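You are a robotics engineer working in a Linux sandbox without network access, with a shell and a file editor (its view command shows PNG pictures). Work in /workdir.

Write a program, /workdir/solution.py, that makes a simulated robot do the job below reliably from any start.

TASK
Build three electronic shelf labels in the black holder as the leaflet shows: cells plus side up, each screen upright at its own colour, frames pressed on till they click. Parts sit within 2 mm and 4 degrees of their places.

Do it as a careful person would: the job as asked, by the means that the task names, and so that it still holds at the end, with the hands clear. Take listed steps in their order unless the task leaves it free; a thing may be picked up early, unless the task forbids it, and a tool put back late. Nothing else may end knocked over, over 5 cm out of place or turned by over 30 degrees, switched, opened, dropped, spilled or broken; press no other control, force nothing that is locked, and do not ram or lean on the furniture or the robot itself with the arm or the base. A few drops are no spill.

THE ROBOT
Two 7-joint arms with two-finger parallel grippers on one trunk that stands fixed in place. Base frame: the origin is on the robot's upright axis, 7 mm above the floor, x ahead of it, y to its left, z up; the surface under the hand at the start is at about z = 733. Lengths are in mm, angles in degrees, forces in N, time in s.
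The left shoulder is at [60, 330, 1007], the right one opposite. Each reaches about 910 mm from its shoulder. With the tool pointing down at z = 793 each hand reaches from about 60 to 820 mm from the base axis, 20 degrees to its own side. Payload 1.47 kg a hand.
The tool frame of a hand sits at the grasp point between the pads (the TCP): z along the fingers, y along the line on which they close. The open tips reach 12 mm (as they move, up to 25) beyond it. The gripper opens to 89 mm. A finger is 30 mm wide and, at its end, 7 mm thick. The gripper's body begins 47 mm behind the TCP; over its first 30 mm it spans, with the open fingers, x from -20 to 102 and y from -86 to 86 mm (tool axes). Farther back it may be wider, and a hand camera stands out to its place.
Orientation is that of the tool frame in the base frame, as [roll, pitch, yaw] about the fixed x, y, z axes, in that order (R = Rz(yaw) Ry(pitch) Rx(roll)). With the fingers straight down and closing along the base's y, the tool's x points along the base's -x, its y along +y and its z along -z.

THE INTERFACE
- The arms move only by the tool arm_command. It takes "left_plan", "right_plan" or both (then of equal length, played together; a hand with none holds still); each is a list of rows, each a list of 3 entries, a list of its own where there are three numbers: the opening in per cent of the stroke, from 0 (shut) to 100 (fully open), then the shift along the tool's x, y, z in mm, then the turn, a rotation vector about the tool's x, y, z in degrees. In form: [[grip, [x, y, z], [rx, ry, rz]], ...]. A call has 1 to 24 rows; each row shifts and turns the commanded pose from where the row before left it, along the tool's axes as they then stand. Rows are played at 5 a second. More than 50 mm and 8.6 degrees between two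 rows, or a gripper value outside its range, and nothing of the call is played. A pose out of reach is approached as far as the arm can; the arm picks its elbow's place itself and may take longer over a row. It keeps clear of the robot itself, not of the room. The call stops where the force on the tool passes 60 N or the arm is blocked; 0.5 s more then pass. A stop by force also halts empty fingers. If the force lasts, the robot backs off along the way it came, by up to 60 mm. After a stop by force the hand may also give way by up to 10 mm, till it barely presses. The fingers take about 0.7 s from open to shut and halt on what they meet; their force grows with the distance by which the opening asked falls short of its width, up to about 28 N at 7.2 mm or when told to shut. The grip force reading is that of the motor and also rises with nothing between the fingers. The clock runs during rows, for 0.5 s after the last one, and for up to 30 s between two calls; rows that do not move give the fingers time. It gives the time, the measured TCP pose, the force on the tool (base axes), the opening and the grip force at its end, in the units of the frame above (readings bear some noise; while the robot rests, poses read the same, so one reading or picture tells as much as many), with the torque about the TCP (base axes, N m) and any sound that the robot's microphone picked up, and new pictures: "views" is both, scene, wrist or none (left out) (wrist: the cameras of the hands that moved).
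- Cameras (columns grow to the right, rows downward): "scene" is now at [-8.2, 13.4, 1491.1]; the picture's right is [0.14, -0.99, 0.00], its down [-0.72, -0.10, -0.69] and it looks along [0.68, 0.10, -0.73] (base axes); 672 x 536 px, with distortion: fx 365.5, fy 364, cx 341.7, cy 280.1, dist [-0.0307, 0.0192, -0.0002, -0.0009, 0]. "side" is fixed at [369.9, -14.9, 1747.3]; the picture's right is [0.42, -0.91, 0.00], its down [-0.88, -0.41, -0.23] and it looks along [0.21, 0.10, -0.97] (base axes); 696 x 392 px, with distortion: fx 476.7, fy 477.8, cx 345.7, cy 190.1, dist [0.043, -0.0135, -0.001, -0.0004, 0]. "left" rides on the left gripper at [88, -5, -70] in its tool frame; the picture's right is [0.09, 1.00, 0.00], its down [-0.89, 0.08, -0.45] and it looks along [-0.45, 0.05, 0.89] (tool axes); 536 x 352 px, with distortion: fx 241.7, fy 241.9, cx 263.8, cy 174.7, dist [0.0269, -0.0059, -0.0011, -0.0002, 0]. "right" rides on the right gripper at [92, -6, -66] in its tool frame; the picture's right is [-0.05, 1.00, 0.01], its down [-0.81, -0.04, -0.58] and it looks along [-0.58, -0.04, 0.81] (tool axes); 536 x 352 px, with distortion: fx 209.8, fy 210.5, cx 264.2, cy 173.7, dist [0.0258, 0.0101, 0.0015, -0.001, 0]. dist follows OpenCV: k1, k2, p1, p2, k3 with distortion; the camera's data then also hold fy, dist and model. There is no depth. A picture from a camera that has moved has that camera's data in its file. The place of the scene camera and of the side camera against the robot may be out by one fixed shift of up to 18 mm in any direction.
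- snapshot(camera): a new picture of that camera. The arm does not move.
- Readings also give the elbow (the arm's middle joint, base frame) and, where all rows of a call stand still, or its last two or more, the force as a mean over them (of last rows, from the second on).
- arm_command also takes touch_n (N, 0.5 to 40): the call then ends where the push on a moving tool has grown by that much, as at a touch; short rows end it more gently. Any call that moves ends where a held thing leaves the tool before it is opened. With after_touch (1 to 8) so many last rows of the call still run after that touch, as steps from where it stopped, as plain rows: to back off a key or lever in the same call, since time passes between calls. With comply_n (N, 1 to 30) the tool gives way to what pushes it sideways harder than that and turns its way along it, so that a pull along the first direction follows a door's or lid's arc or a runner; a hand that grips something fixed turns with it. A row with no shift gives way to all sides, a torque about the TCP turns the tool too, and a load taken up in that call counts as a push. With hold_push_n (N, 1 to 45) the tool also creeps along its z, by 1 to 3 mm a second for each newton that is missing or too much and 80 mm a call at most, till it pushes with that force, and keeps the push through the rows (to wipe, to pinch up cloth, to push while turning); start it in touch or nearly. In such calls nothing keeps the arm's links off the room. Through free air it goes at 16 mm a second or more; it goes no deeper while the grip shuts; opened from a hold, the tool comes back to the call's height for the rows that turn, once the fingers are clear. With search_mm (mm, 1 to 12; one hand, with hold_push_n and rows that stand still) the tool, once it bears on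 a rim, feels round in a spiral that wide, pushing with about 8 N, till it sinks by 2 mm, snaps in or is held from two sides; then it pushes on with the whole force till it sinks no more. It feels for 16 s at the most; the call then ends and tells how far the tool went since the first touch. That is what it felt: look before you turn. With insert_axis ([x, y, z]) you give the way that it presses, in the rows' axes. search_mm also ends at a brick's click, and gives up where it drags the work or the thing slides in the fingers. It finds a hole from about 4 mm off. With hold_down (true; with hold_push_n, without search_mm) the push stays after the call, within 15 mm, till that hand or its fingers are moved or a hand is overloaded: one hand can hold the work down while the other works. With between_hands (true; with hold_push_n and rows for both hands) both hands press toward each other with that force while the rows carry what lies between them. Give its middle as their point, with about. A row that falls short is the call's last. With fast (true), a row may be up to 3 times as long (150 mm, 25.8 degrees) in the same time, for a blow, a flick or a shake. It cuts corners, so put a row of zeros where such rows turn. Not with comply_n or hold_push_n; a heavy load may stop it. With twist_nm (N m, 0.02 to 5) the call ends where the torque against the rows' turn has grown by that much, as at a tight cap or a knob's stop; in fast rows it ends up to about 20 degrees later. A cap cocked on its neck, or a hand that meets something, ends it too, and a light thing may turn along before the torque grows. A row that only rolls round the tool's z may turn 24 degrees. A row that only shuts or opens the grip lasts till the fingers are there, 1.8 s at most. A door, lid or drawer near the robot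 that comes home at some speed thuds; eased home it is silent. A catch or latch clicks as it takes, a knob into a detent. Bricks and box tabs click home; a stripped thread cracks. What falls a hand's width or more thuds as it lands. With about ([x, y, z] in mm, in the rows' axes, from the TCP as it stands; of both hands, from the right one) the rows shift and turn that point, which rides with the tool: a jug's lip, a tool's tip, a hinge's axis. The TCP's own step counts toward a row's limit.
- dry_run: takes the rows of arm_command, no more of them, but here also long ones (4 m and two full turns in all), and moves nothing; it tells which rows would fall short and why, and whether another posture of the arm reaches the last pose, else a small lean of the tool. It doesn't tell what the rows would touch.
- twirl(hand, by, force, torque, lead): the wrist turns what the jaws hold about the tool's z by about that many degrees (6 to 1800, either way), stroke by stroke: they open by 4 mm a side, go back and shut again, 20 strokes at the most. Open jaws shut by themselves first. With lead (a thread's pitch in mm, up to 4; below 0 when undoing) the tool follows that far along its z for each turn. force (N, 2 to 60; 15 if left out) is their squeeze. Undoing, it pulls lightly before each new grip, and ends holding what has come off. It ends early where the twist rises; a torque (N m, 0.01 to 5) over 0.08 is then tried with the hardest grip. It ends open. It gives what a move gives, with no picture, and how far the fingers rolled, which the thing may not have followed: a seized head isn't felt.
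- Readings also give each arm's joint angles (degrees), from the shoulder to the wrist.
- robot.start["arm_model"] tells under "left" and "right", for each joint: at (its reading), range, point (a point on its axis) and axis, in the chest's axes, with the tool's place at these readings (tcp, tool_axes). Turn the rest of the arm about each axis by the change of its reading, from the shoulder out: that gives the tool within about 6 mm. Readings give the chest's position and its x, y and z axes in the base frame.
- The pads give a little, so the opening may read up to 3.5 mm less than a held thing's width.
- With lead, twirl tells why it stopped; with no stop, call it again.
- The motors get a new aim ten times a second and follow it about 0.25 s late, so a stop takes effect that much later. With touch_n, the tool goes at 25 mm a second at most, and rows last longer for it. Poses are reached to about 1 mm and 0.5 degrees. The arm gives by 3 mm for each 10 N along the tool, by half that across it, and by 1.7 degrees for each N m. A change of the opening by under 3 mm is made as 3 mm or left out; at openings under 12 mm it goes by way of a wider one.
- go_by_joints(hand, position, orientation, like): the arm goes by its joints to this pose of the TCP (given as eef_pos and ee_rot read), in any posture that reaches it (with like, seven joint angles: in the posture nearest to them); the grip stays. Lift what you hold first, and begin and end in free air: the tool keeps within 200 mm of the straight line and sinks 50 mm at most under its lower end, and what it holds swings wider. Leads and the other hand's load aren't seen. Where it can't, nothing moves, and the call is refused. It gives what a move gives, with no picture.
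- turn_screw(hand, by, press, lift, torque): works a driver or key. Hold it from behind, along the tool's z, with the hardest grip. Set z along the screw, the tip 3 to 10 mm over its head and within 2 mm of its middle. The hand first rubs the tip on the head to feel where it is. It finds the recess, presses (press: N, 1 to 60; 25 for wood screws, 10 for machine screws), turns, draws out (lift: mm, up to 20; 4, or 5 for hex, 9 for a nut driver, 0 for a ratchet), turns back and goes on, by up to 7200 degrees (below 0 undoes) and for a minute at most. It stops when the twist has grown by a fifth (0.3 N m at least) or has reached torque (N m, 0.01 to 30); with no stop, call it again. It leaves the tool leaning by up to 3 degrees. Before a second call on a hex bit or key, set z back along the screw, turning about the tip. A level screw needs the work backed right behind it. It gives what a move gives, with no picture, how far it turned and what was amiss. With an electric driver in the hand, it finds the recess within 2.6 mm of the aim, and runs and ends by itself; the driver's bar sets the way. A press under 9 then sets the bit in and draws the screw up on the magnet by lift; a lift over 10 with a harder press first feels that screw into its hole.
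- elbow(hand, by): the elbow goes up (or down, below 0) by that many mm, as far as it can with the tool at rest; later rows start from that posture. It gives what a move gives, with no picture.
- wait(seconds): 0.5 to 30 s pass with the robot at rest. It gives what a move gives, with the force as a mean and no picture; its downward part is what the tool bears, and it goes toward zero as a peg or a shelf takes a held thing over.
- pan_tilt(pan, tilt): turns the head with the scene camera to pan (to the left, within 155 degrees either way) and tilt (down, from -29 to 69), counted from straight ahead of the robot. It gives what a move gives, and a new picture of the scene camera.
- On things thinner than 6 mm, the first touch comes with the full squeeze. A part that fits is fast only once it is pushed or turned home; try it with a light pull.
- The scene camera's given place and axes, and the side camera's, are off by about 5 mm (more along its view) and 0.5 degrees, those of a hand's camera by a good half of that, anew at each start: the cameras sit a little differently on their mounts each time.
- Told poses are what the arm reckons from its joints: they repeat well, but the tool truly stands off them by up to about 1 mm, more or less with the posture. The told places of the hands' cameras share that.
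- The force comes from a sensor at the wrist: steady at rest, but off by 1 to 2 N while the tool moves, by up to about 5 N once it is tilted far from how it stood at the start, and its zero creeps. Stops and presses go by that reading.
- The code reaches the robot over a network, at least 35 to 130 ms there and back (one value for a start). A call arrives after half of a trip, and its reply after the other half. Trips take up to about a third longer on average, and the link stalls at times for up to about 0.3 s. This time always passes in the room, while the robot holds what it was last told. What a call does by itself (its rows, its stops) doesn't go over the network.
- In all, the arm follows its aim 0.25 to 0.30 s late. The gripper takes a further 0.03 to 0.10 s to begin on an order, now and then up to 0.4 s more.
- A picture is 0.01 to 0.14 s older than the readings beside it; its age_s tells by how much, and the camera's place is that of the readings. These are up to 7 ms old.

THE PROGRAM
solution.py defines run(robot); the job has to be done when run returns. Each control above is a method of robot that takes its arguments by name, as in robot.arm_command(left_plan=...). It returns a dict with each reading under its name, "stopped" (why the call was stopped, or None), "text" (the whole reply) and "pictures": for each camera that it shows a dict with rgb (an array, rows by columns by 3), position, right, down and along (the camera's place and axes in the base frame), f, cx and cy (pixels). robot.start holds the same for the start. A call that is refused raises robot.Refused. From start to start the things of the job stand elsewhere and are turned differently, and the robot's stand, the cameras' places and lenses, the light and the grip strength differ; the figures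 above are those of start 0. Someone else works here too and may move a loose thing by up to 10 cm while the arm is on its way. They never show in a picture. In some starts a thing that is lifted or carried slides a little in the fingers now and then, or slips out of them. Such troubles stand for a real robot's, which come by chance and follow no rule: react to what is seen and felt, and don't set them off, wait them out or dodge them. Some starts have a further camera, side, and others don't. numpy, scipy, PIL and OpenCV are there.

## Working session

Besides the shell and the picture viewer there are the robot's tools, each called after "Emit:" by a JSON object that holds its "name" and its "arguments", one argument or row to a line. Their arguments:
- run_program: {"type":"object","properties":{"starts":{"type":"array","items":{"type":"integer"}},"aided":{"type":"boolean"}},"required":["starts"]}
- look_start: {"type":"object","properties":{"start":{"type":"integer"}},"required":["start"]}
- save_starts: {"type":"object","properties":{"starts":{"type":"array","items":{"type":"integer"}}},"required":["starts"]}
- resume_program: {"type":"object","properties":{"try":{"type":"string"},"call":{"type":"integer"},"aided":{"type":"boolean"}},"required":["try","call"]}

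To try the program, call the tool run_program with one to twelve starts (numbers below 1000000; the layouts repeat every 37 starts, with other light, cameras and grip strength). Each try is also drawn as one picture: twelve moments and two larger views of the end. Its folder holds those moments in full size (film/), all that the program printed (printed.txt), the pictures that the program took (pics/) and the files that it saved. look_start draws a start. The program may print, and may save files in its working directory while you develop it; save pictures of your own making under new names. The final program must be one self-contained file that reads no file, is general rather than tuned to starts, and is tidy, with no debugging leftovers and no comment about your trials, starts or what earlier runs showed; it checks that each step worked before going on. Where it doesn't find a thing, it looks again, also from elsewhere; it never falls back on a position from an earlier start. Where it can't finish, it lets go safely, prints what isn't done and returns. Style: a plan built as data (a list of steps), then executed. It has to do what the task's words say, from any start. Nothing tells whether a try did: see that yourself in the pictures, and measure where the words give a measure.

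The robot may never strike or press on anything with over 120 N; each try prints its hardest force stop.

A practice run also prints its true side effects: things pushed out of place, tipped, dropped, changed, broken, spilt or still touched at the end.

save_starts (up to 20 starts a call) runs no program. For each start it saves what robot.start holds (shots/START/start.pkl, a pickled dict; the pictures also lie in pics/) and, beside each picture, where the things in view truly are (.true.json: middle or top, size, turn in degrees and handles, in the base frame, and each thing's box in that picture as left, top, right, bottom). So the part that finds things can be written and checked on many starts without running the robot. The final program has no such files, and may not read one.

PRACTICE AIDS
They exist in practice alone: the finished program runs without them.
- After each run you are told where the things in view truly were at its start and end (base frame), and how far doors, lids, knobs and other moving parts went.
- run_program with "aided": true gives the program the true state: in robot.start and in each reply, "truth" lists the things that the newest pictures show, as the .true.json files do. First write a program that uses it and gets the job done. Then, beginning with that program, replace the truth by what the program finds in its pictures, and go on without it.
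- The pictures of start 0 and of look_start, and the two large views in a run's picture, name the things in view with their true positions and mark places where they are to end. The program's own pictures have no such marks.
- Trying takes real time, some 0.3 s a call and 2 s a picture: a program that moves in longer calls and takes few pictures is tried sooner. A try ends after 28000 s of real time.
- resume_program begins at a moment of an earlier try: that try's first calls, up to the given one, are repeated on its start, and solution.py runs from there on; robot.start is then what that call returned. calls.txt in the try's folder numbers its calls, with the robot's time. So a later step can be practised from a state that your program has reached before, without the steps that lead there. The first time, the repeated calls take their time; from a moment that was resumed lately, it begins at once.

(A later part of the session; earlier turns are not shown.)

View /workdir/v/a.png

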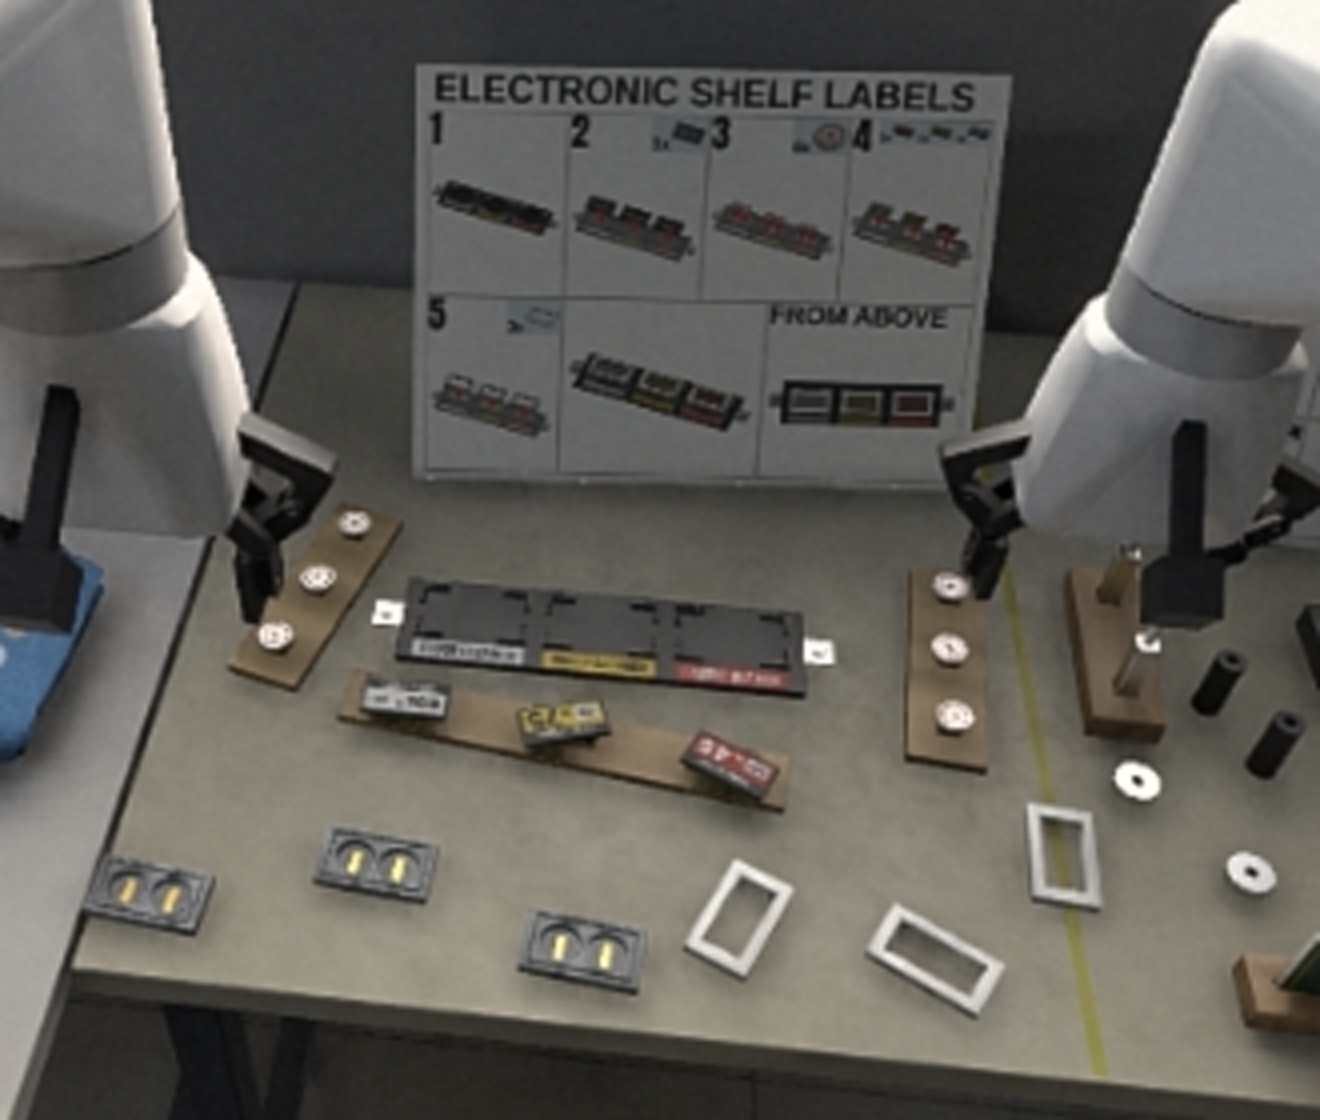

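View /workdir/v/b.png

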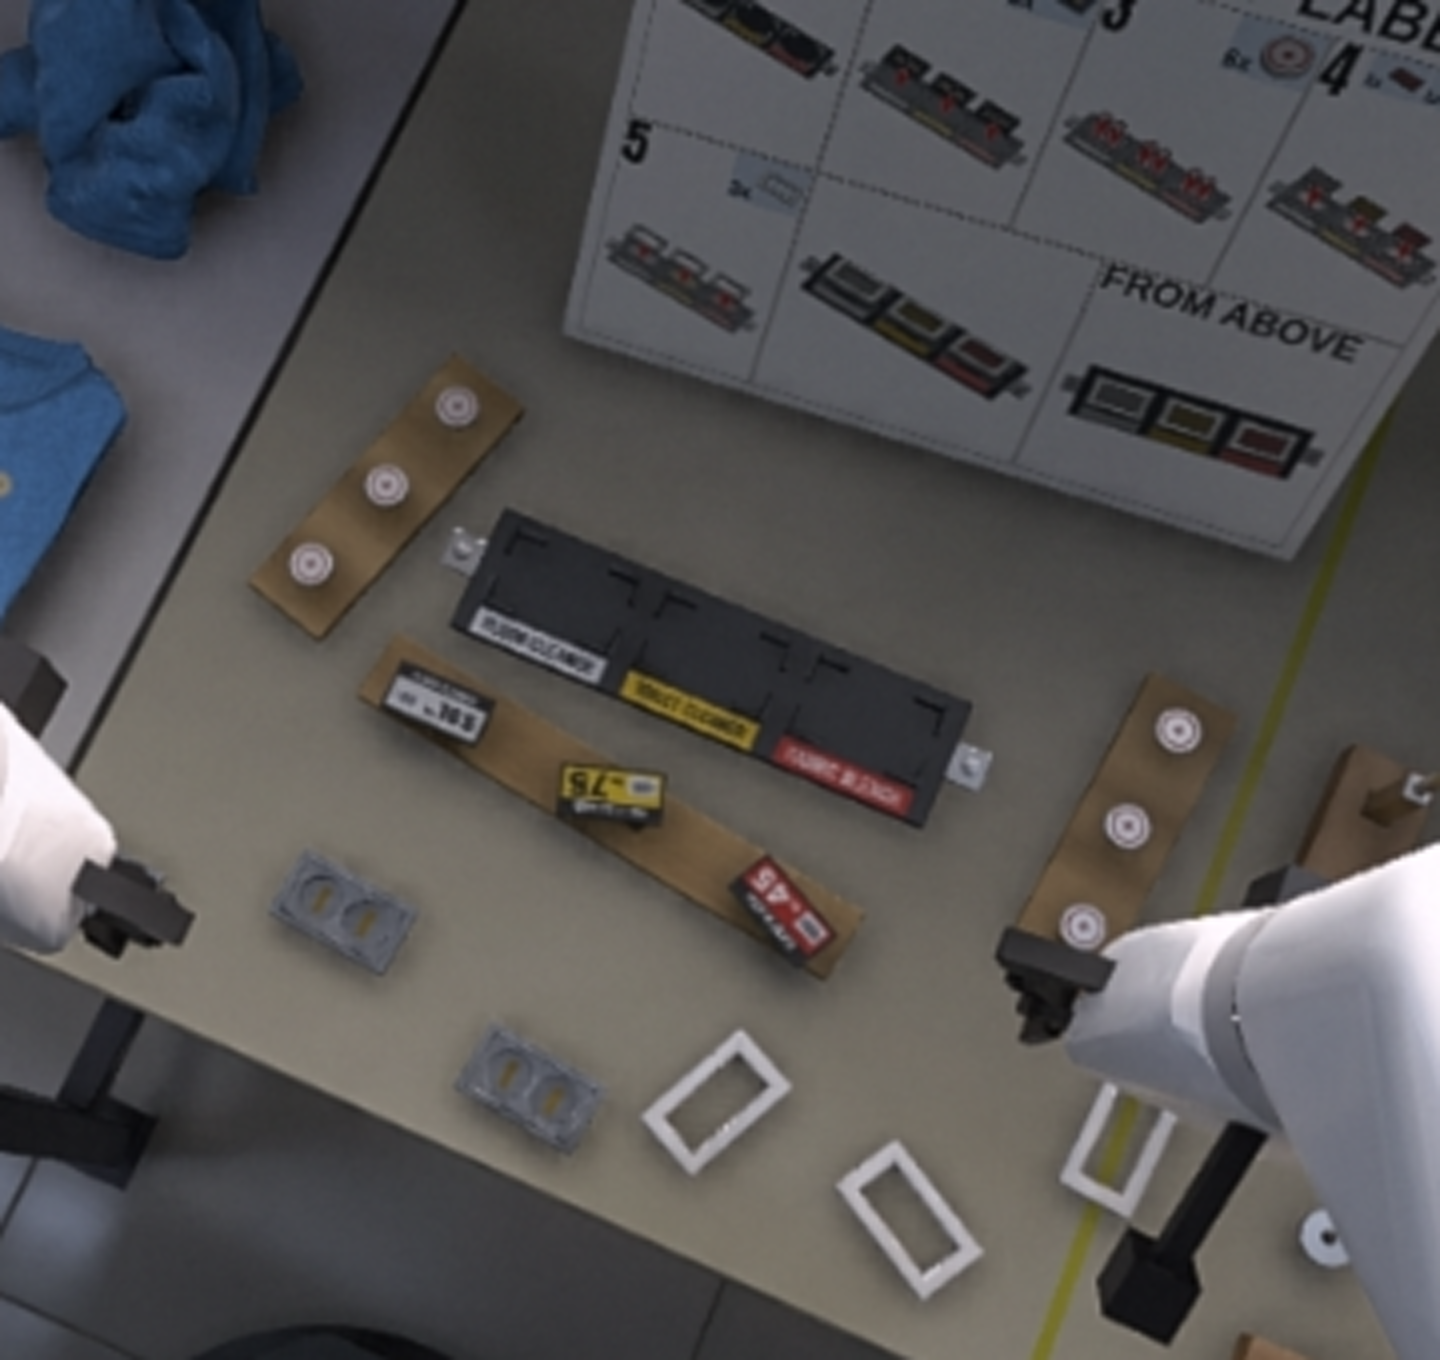

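```bash
cd /workdir; cat > tr.py <<'E'
import json,glob,pickle,numpy as np
def truth(s):
    T=[]
    for f in sorted(glob.glob(f'shots/{s}/pics/*.true.json')):
        for t in json.load(open(f))['things']:
            if not any(t['name']==u['name'] and t.get('centre',t.get('top'))==u.get('centre',u.get('top')) for u in T): T.append(t)
    return T
def start(s): return pickle.load(open(f'shots/{s}/start.pkl','rb'))
E
python3 -c "
from tr import *
for s in range(37):
    T=truth(s); d=start(s)
    print('==',s,list(d['pictures']),d['left_eef_pos'],d['left_ee_rot'],d['right_eef_pos'],d['right_ee_rot'],d['head pan, tilt'],d['chest position'])
    if s<8:
      for t in sorted(T,key=lambda t:t['name']):
        print('  ',t['name'],t.get('centre'),t['size'],t['yaw'],t['tilt'],t['foot_top_z'],[k for k in t if k not in('name','centre','size','yaw','tilt','foot_top_z','box')])
"
python3 -c "
import cv2,numpy as np
for k in range(3):
  ims=[cv2.resize(cv2.imread(f'shots/{s}/pics/000_scene.png')[110:450,140:600],None,fx=1.1,fy=1.1,interpolation=cv2.INTER_CUBIC) for s in range(1+12*k,13+12*k)]
  cv2.imwrite(f'v/m{k}.png',np.vstack([np.hstack(ims[i*4:i*4+4]) for i in range(3)]))
"
```

```text
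== 0 ['scene', 'right', 'left', 'side'] [408.2, 217.5, 1050.3] [180.0, 0.0, 179.9] [534.6, -210.0, 982.3] [-179.7, 0.1, -180.0] [8.1, 46.6] [-0.2, 0.0, 1007.1]
   coin cell [639.0, 241.0, 751.0] [23.0, 23.0, 5.0] -93.0 0 [749.0, 753.0] []
   coin cell [632.0, -212.0, 751.0] [23.0, 23.0, 5.0] 102.0 0 [749.0, 753.0] []
   coin cell [697.0, 224.0, 751.0] [23.0, 23.0, 5.0] -95.0 0 [749.0, 753.0] []
   coin cell [692.0, -214.0, 751.0] [23.0, 23.0, 5.0] 70.0 0 [749.0, 753.0] []
   coin cell [756.0, 208.0, 751.0] [23.0, 23.0, 5.0] -113.0 0 [749.0, 753.0] []
   coin cell [752.0, -220.0, 751.0] [23.0, 23.0, 5.0] 95.0 0 [749.0, 753.0] []
   label back shell [436.0, 273.0, 739.0] [70.0, 40.0, 11.0] -94.0 0 [733.0, 745.0] []
   label back shell [476.0, 142.0, 739.0] [70.0, 40.0, 11.0] -94.0 0 [733.0, 745.0] []
   label back shell [435.0, 13.0, 739.0] [70.0, 40.0, 11.0] -95.0 0 [733.0, 745.0] []
   label front frame [469.0, -77.0, 737.0] [70.0, 40.0, 8.0] -25.0 0 [733.0, 741.0] []
   label front frame [457.0, -189.0, 737.0] [70.0, 40.0, 8.0] -119.0 0 [733.0, 741.0] []
   label front frame [541.0, -272.0, 737.0] [70.0, 40.0, 8.0] -4.0 0 [733.0, 741.0] []
   red price screen [573.0, -68.0, 750.0] [57.0, 28.0, 5.0] 64.0 0 [748.0, 752.0] []
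   sign post [671.0, -326.0, 810.0] [13.0, 13.0, 143.0] -92.0 0 [739.0, 882.0] []
   white price screen [598.0, 144.0, 750.0] [57.0, 28.0, 5.0] -89.0 0 [748.0, 752.0] []
   yellow price screen [592.0, 39.0, 750.0] [57.0, 28.0, 5.0] 109.0 0 [748.0, 752.0] []
== 1 ['scene', 'right', 'left', 'side'] [471.2, 251.3, 1006.6] [180.0, 0.0, 180.0] [436.5, -153.7, 1052.5] [180.0, 0.0, 179.9] [4.4, 53.3] [-0.1, -0.1, 1007.0]
   cell board [623.0, 220.0, 738.0] [47.0, 159.0, 15.0] -86.0 0 [730.0, 746.0] []
   coin cell [570.0, 214.0, 748.0] [26.0, 26.0, 5.0] -87.0 0 [746.0, 751.0] []
   coin cell [556.0, -257.0, 748.0] [26.0, 26.0, 5.0] 66.0 0 [746.0, 751.0] []
   coin cell [628.0, 220.0, 748.0] [26.0, 26.0, 5.0] 99.0 0 [746.0, 751.0] []
   coin cell [611.0, -261.0, 748.0] [26.0, 26.0, 5.0] -84.0 0 [746.0, 751.0] []
   coin cell [673.0, 224.0, 748.0] [26.0, 26.0, 5.0] 68.0 0 [746.0, 751.0] []
   coin cell [664.0, -266.0, 748.0] [26.0, 26.0, 5.0] -86.0 0 [746.0, 751.0] []
   label back shell [467.0, 227.0, 737.0] [79.0, 45.0, 13.0] -125.0 0 [730.0, 743.0] []
   label back shell [430.0, 122.0, 737.0] [79.0, 45.0, 13.0] -97.0 0 [730.0, 743.0] []
   label back shell [408.0, -18.0, 737.0] [79.0, 45.0, 13.0] -128.0 0 [730.0, 743.0] []
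   label front frame [396.0, -135.0, 735.0] [79.0, 45.0, 9.0] 84.0 0 [730.0, 739.0] []
   label front frame [368.0, -242.0, 735.0] [79.0, 45.0, 9.0] -114.0 0 [730.0, 739.0] []
   label front frame [466.0, -279.0, 735.0] [79.0, 45.0, 9.0] -150.0 0 [730.0, 739.0] []
   red price screen [499.0, 14.0, 748.0] [64.0, 32.0, 5.0] 112.0 0 [746.0, 751.0] []
   white price screen [506.0, 105.0, 748.0] [64.0, 32.0, 5.0] -101.0 0 [746.0, 751.0] []
   yellow price screen [505.0, -81.0, 748.0] [64.0, 32.0, 5.0] 84.0 0 [746.0, 751.0] []
== 2 ['scene', 'right', 'left', 'side'] [406.1, 221.9, 1025.2] [179.9, 0.0, 180.0] [449.8, -110.0, 1032.9] [180.0, 0.0, 180.0] [8.6, 48.8] [-0.0, 0.2, 1007.1]
   coin cell [712.0, 330.0, 758.0] [25.0, 25.0, 5.0] 62.0 0 [756.0, 761.0] []
   coin cell [686.0, -124.0, 758.0] [25.0, 25.0, 5.0] -70.0 0 [756.0, 761.0] []
   coin cell [773.0, 324.0, 758.0] [25.0, 25.0, 5.0] -101.0 0 [756.0, 761.0] []
   coin cell [738.0, -130.0, 758.0] [25.0, 25.0, 5.0] -107.0 0 [756.0, 761.0] []
   coin cell [825.0, 319.0, 758.0] [25.0, 25.0, 5.0] 97.0 0 [756.0, 761.0] []
   coin cell [788.0, -130.0, 758.0] [25.0, 25.0, 5.0] -79.0 0 [756.0, 761.0] []
   label back shell [540.0, 317.0, 747.0] [75.0, 43.0, 12.0] -79.0 0 [741.0, 753.0] []
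   label back shell [560.0, 209.0, 747.0] [75.0, 43.0, 12.0] -75.0 0 [741.0, 753.0] []
   label back shell [500.0, -22.0, 747.0] [75.0, 43.0, 12.0] -78.0 0 [741.0, 753.0] []
   label front frame [519.0, -162.0, 745.0] [75.0, 43.0, 8.0] 124.0 0 [741.0, 749.0] []
   label front frame [525.0, 78.0, 745.0] [75.0, 43.0, 8.0] 77.0 0 [741.0, 749.0] []
   label front frame [592.0, -149.0, 745.0] [75.0, 43.0, 8.0] -71.0 0 [741.0, 749.0] []
   red price screen [646.0, 100.0, 759.0] [61.0, 31.0, 5.0] -84.0 0 [756.0, 761.0] []
   thumb nut [610.0, -246.0, 747.0] [26.0, 26.0, 14.0] -106.0 0 [741.0, 754.0] []
   white price screen [643.0, 196.0, 759.0] [61.0, 31.0, 5.0] -115.0 0 [756.0, 761.0] []
   yellow price screen [643.0, 3.0, 759.0] [61.0, 31.0, 5.0] -68.0 0 [756.0, 761.0] []
== 3 ['scene', 'right', 'left', 'side'] [438.5, 144.5, 995.6] [-179.9, -0.2, 179.9] [553.3, -270.0, 990.5] [180.0, 0.1, 179.9] [-7.0, 49.2] [-0.1, -0.0, 1007.0]
   coin cell [662.0, 153.0, 766.0] [23.0, 23.0, 5.0] -90.0 0 [764.0, 769.0] []
   coin cell [658.0, -340.0, 766.0] [23.0, 23.0, 5.0] 81.0 0 [764.0, 769.0] []
   coin cell [720.0, 157.0, 766.0] [23.0, 23.0, 5.0] 76.0 0 [764.0, 769.0] []
   coin cell [717.0, -345.0, 766.0] [23.0, 23.0, 5.0] 98.0 0 [764.0, 769.0] []
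   coin cell [781.0, 165.0, 766.0] [23.0, 23.0, 5.0] 83.0 0 [764.0, 769.0] []
   coin cell [776.0, -351.0, 766.0] [23.0, 23.0, 5.0] -108.0 0 [764.0, 769.0] []
   label back shell [496.0, -114.0, 755.0] [70.0, 40.0, 11.0] -43.0 0 [750.0, 761.0] []
   label back shell [469.0, -316.0, 755.0] [70.0, 40.0, 11.0] -102.0 0 [750.0, 761.0] []
   label back shell [565.0, 148.0, 755.0] [70.0, 40.0, 11.0] 95.0 0 [750.0, 761.0] []
   label front frame [532.0, -28.0, 753.0] [70.0, 40.0, 8.0] -85.0 0 [750.0, 757.0] []
   label front frame [517.0, 76.0, 753.0] [70.0, 40.0, 8.0] 99.0 0 [750.0, 757.0] []
   label front frame [578.0, -279.0, 753.0] [70.0, 40.0, 8.0] -114.0 0 [750.0, 757.0] []
   red price screen [651.0, -41.0, 767.0] [57.0, 28.0, 5.0] 88.0 0 [765.0, 770.0] []
   thumb nut [525.0, -374.0, 756.0] [25.0, 25.0, 13.0] -134.0 0 [750.0, 763.0] []
   white price screen [649.0, 56.0, 767.0] [57.0, 28.0, 5.0] 107.0 0 [765.0, 770.0] []
   yellow price screen [638.0, -141.0, 767.0] [57.0, 28.0, 5.0] -81.0 0 [765.0, 770.0] []
== 4 ['scene', 'right', 'left', 'side'] [400.6, 231.6, 1032.5] [-180.0, -0.1, -180.0] [434.9, -158.5, 1023.1] [179.8, 0.0, 179.9] [3.6, 48.3] [-0.1, -0.1, 1006.9]
   cell board [634.0, 271.0, 752.0] [49.0, 167.0, 16.0] -47.0 0 [744.0, 760.0] []
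   coin cell [592.0, 230.0, 762.0] [25.0, 25.0, 5.0] 129.0 0 [760.0, 765.0] []
   coin cell [726.0, -208.0, 762.0] [25.0, 25.0, 5.0] 135.0 0 [760.0, 765.0] []
   coin cell [634.0, 274.0, 762.0] [25.0, 25.0, 5.0] -29.0 0 [760.0, 765.0] []
   coin cell [765.0, -161.0, 762.0] [25.0, 25.0, 5.0] 143.0 0 [760.0, 765.0] []
   coin cell [676.0, 312.0, 762.0] [25.0, 25.0, 5.0] 139.0 0 [760.0, 765.0] []
   coin cell [801.0, -121.0, 762.0] [25.0, 25.0, 5.0] 122.0 0 [760.0, 765.0] []
   label back shell [472.0, 246.0, 750.0] [77.0, 44.0, 12.0] -76.0 0 [744.0, 757.0] []
   label back shell [522.0, 144.0, 750.0] [77.0, 44.0, 12.0] -95.0 0 [744.0, 757.0] []
   label back shell [532.0, 36.0, 750.0] [77.0, 44.0, 12.0] -77.0 0 [744.0, 757.0] []
   label front frame [567.0, -53.0, 748.0] [77.0, 44.0, 9.0] 9.0 0 [744.0, 753.0] []
   label front frame [571.0, -163.0, 748.0] [77.0, 44.0, 9.0] 91.0 0 [744.0, 753.0] []
   label front frame [659.0, -235.0, 748.0] [77.0, 44.0, 9.0] 108.0 0 [744.0, 753.0] []
   red price screen [665.0, -29.0, 763.0] [62.0, 31.0, 5.0] -83.0 0 [760.0, 765.0] []
   white price screen [656.0, 153.0, 763.0] [62.0, 31.0, 5.0] -74.0 0 [760.0, 765.0] []
   yellow price screen [662.0, 61.0, 763.0] [62.0, 31.0, 5.0] -94.0 0 [760.0, 765.0] []
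== 5 ['scene', 'right', 'left', 'side'] [421.1, 193.3, 1081.7] [-179.9, 0.0, -179.9] [446.8, -121.1, 986.1] [180.0, 0.0, -180.0] [-0.7, 49.3] [0.1, 0.0, 1007.1]
   cell board [597.0, -218.0, 742.0] [47.0, 160.0, 14.0] -79.0 0 [734.0, 749.0] []
   coin cell [603.0, 245.0, 751.0] [24.0, 24.0, 5.0] -100.0 0 [749.0, 754.0] []
   coin cell [545.0, -228.0, 751.0] [24.0, 24.0, 5.0] -74.0 0 [749.0, 754.0] []
   coin cell [650.0, 247.0, 751.0] [24.0, 24.0, 5.0] 85.0 0 [749.0, 754.0] []
   coin cell [599.0, -214.0, 751.0] [24.0, 24.0, 5.0] -52.0 0 [749.0, 754.0] []
   coin cell [706.0, 245.0, 751.0] [24.0, 24.0, 5.0] -90.0 0 [749.0, 754.0] []
   coin cell [648.0, -205.0, 751.0] [24.0, 24.0, 5.0] -66.0 0 [749.0, 754.0] []
   label back shell [460.0, 198.0, 740.0] [74.0, 42.0, 12.0] -91.0 0 [734.0, 746.0] []
   label back shell [482.0, -300.0, 740.0] [74.0, 42.0, 12.0] -177.0 0 [734.0, 746.0] []
   label back shell [495.0, -120.0, 740.0] [74.0, 42.0, 12.0] 66.0 0 [734.0, 746.0] []
   label front frame [513.0, -27.0, 738.0] [74.0, 42.0, 8.0] 125.0 0 [734.0, 743.0] []
   label front frame [474.0, -221.0, 738.0] [74.0, 42.0, 8.0] -85.0 0 [734.0, 743.0] []
   label front frame [494.0, 93.0, 738.0] [74.0, 42.0, 8.0] 68.0 0 [734.0, 743.0] []
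   red price screen [598.0, 22.0, 753.0] [60.0, 30.0, 5.0] -64.0 0 [750.0, 755.0] []
   white price screen [590.0, 115.0, 753.0] [60.0, 30.0, 5.0] -75.0 0 [750.0, 755.0] []
   yellow price screen [620.0, -77.0, 753.0] [60.0, 30.0, 5.0] -74.0 0 [750.0, 755.0] []
== 6 ['scene', 'right', 'left', 'side'] [452.1, 96.8, 1018.9] [180.0, 0.0, 180.0] [424.5, -275.2, 1052.0] [-180.0, 0.0, 180.0] [-4.5, 43.4] [-0.1, 0.2, 1006.9]
   coin cell [694.0, 58.0, 760.0] [25.0, 25.0, 5.0] 112.0 0 [757.0, 762.0] []
   coin cell [638.0, -363.0, 760.0] [25.0, 25.0, 5.0] -91.0 0 [757.0, 762.0] []
   coin cell [760.0, 63.0, 760.0] [25.0, 25.0, 5.0] -87.0 0 [757.0, 762.0] []
   coin cell [702.0, -365.0, 760.0] [25.0, 25.0, 5.0] 87.0 0 [757.0, 762.0] []
   coin cell [818.0, 56.0, 760.0] [25.0, 25.0, 5.0] -100.0 0 [757.0, 762.0] []
   coin cell [762.0, -369.0, 760.0] [25.0, 25.0, 5.0] -96.0 0 [757.0, 762.0] []
   green header board [409.0, -494.0, 780.0] [131.0, 5.0, 65.0] -123.0 0 [747.0, 812.0] []
   label back shell [609.0, 78.0, 748.0] [75.0, 43.0, 12.0] -85.0 0 [742.0, 755.0] []
   label back shell [547.0, 5.0, 748.0] [75.0, 43.0, 12.0] -97.0 0 [742.0, 755.0] []
   label back shell [551.0, -98.0, 748.0] [75.0, 43.0, 12.0] -86.0 0 [742.0, 755.0] []
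   label front frame [510.0, -236.0, 747.0] [75.0, 43.0, 8.0] 137.0 0 [742.0, 751.0] []
   label front frame [430.0, -330.0, 747.0] [75.0, 43.0, 8.0] -3.0 0 [742.0, 751.0] []
   label front frame [519.0, -389.0, 747.0] [75.0, 43.0, 8.0] 95.0 0 [742.0, 751.0] []
   red price screen [640.0, -142.0, 759.0] [61.0, 30.0, 5.0] -101.0 0 [757.0, 762.0] []
   white price screen [613.0, -246.0, 759.0] [61.0, 30.0, 5.0] 60.0 0 [757.0, 762.0] []
   yellow price screen [673.0, -42.0, 759.0] [61.0, 30.0, 5.0] 72.0 0 [757.0, 762.0] []
== 7 ['scene', 'right', 'left', 'side'] [410.1, 214.5, 1040.1] [-179.9, 0.0, -179.9] [457.2, -70.9, 1019.2] [180.0, 0.0, -180.0] [4.8, 50.0] [-0.1, -0.1, 1007.1]
   coin cell [561.0, 284.0, 765.0] [23.0, 23.0, 5.0] -79.0 0 [763.0, 768.0] []
   coin cell [716.0, -205.0, 765.0] [23.0, 23.0, 5.0] -67.0 0 [763.0, 768.0] []
   coin cell [613.0, 306.0, 765.0] [23.0, 23.0, 5.0] 123.0 0 [763.0, 768.0] []
   coin cell [771.0, -183.0, 765.0] [23.0, 23.0, 5.0] 101.0 0 [763.0, 768.0] []
   coin cell [666.0, 327.0, 765.0] [23.0, 23.0, 5.0] -79.0 0 [763.0, 768.0] []
   coin cell [826.0, -160.0, 765.0] [23.0, 23.0, 5.0] -75.0 0 [763.0, 768.0] []
   label back shell [428.0, 263.0, 753.0] [69.0, 39.0, 11.0] -90.0 0 [748.0, 759.0] []
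   label back shell [448.0, 172.0, 753.0] [69.0, 39.0, 11.0] -56.0 0 [748.0, 759.0] []
   label back shell [478.0, 57.0, 753.0] [69.0, 39.0, 11.0] -64.0 0 [748.0, 759.0] []
   label front frame [573.0, -96.0, 752.0] [69.0, 39.0, 8.0] 63.0 0 [748.0, 755.0] []
   label front frame [517.0, -234.0, 752.0] [69.0, 39.0, 8.0] 161.0 0 [748.0, 755.0] []
   label front frame [611.0, -208.0, 752.0] [69.0, 39.0, 8.0] -114.0 0 [748.0, 755.0] []
   red price screen [566.0, 97.0, 766.0] [56.0, 28.0, 5.0] -80.0 0 [764.0, 768.0] []
   screen board [563.0, 100.0, 756.0] [274.0, 39.0, 16.0] -70.0 0 [748.0, 764.0] []
   white price screen [527.0, 186.0, 766.0] [56.0, 28.0, 5.0] -77.0 0 [764.0, 768.0] []
   yellow price screen [593.0, 8.0, 766.0] [56.0, 28.0, 5.0] -85.0 0 [764.0, 768.0] []
== 8 ['scene', 'right', 'left', 'side'] [478.1, 124.7, 1019.7] [180.0, 0.0, 180.0] [525.4, -300.8, 1016.0] [180.0, 0.0, 179.9] [-16.0, 52.5] [-0.1, -0.2, 1006.9]
== 9 ['scene', 'right', 'left', 'side'] [533.5, 12.1, 989.0] [180.0, 0.0, 180.0] [488.3, -414.6, 988.8] [-180.0, 0.0, 180.0] [-18.4, 52.1] [-0.1, 0.1, 1007.0]
== 10 ['scene', 'right', 'left', 'side'] [388.6, 50.2, 1085.0] [180.0, 0.0, -180.0] [485.6, -356.5, 1025.7] [-179.8, 0.0, -179.9] [-23.5, 49.2] [-0.1, -0.2, 1007.0]
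== 11 ['scene', 'right', 'left', 'side'] [415.2, 204.9, 1026.8] [-180.0, 0.0, 180.0] [427.2, -178.0, 1058.4] [180.0, 0.0, -180.0] [-13.1, 53.8] [-0.1, -0.1, 1006.9]
== 12 ['scene', 'right', 'left', 'side'] [497.5, 105.9, 1024.5] [-180.0, -0.1, -179.9] [413.0, -208.9, 1021.4] [180.0, 0.0, -180.0] [-6.5, 51.4] [0.1, -0.0, 1006.8]
== 13 ['scene', 'right', 'left', 'side'] [458.6, 272.9, 973.3] [-179.9, 0.1, -180.0] [434.8, -159.2, 989.9] [-179.9, 0.0, -179.9] [3.3, 49.3] [-0.1, 0.0, 1006.9]
== 14 ['scene', 'right', 'left', 'side'] [458.1, -66.8, 1014.7] [-180.0, 0.0, 180.0] [370.4, -535.1, 1087.3] [179.9, 0.0, -180.0] [-31.4, 51.6] [-0.0, -0.0, 1007.2]
== 15 ['scene', 'right', 'left', 'side'] [438.7, 146.9, 1011.0] [180.0, 0.1, 179.8] [411.4, -210.6, 1021.9] [-180.0, -0.1, -180.0] [1.7, 50.6] [0.0, -0.0, 1006.9]
== 16 ['scene', 'right', 'left', 'side'] [437.6, 152.6, 1003.3] [-180.0, 0.1, -179.9] [447.9, -289.8, 1011.3] [-180.0, 0.0, -179.9] [-19.5, 54.1] [0.1, 0.1, 1007.0]
== 17 ['scene', 'right', 'left', 'side'] [442.9, 134.1, 1019.5] [-180.0, 0.0, 180.0] [361.6, -150.7, 1085.1] [180.0, 0.0, 180.0] [-6.1, 51.7] [0.1, -0.0, 1007.0]
== 18 ['scene', 'right', 'left', 'side'] [419.6, 196.2, 1072.4] [-180.0, 0.1, -180.0] [444.2, -129.0, 1019.0] [180.0, 0.0, -180.0] [-6.5, 52.8] [0.1, 0.1, 1006.8]
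== 19 ['scene', 'right', 'left', 'side'] [445.8, 228.7, 996.9] [-179.9, -0.1, -179.9] [421.6, -190.7, 1079.6] [179.9, 0.0, -180.0] [-5.8, 49.6] [-0.2, -0.1, 1007.1]
== 20 ['scene', 'right', 'left', 'side'] [390.4, 26.3, 1067.6] [-180.0, 0.0, -180.0] [456.4, -333.3, 982.7] [-180.0, -0.1, 179.6] [-11.4, 53.5] [0.0, -0.0, 1007.0]
== 21 ['scene', 'right', 'left', 'side'] [406.7, 221.4, 1036.3] [179.8, 0.0, -179.8] [578.8, -289.1, 973.3] [-180.0, 0.0, 180.0] [-9.3, 49.0] [-0.1, -0.0, 1007.0]
== 22 ['scene', 'right', 'left', 'side'] [436.4, 154.3, 1055.1] [180.0, 0.0, -180.0] [474.6, -248.5, 1015.5] [180.0, 0.0, 180.0] [6.2, 53.3] [-0.1, 0.0, 1006.9]
== 23 ['scene', 'right', 'left', 'side'] [377.9, 102.9, 1080.7] [180.0, 0.0, 179.9] [423.5, -296.6, 1037.3] [179.9, 0.1, 180.0] [-5.0, 54.9] [0.2, 0.1, 1006.9]
== 24 ['scene', 'right', 'left', 'side'] [455.7, 278.6, 986.4] [-179.8, 0.1, 179.9] [509.7, -224.6, 983.2] [179.9, 0.1, 179.9] [-3.1, 51.9] [-0.1, -0.1, 1007.0]
== 25 ['scene', 'right', 'left', 'side'] [430.9, 169.2, 1005.7] [-180.0, 0.0, -180.0] [419.6, -194.5, 1037.9] [-179.9, -0.1, -179.9] [-12.0, 53.6] [0.0, -0.1, 1007.1]
== 26 ['scene', 'right', 'left', 'side'] [374.9, 112.8, 1079.2] [-180.0, 0.0, 179.9] [405.0, -224.1, 1088.7] [180.0, 0.0, 179.9] [-9.3, 53.8] [0.0, 0.1, 1007.1]
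== 27 ['scene', 'right', 'left', 'side'] [458.3, 65.4, 1010.6] [-180.0, 0.0, 180.0] [422.5, -337.9, 1015.0] [-179.9, 0.0, -180.0] [-1.2, 52.5] [0.1, 0.1, 1006.9]
== 28 ['scene', 'right', 'left', 'side'] [437.6, 151.5, 1036.3] [-179.9, -0.1, -179.7] [417.1, -201.3, 1048.5] [179.9, 0.1, 180.0] [-9.5, 53.3] [0.1, -0.0, 1007.1]
== 29 ['scene', 'right', 'left', 'side'] [449.2, 206.7, 996.4] [-180.0, 0.1, -180.0] [597.5, -250.7, 992.8] [180.0, 0.0, 180.0] [-0.1, 45.8] [0.1, -0.0, 1007.0]
== 30 ['scene', 'right', 'left', 'side'] [448.6, 114.4, 1053.0] [180.0, 0.0, 180.0] [412.5, -210.1, 1023.4] [-180.0, 0.0, 179.9] [-11.4, 55.0] [0.1, -0.1, 1007.2]
== 31 ['scene', 'right', 'left', 'side'] [372.3, 274.8, 1072.6] [180.0, 0.1, -180.0] [371.4, -124.2, 1081.6] [-180.0, 0.0, 179.9] [-2.7, 51.1] [0.2, -0.1, 1007.0]
== 32 ['scene', 'right', 'left', 'side'] [441.8, 137.4, 1054.3] [180.0, 0.0, -180.0] [435.3, -157.2, 1064.7] [180.0, 0.0, -180.0] [-5.6, 49.6] [-0.1, -0.0, 1007.1]
== 33 ['scene', 'right', 'left', 'side'] [462.7, -6.7, 1011.0] [-180.0, 0.0, -180.0] [300.2, -424.2, 1065.6] [-180.0, 0.0, 180.0] [-36.3, 50.1] [0.0, 0.0, 1006.8]
== 34 ['scene', 'right', 'left', 'side'] [430.0, 171.3, 1069.9] [180.0, 0.0, -180.0] [493.6, -265.3, 991.2] [-179.6, 0.1, -180.0] [-3.8, 54.2] [0.1, 0.1, 1006.9]
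== 35 ['scene', 'right', 'left', 'side'] [448.3, 117.6, 1014.5] [180.0, 0.1, 180.0] [400.5, -231.6, 1048.9] [180.0, 0.0, -180.0] [-7.9, 52.3] [-0.1, -0.2, 1006.9]
== 36 ['scene', 'right', 'left', 'side'] [472.8, 402.4, 1072.8] [180.0, 0.0, -179.9] [463.5, 0.5, 1018.9] [-180.0, 0.0, 179.9] [19.2, 50.7] [0.1, 0.0, 1007.1]
```

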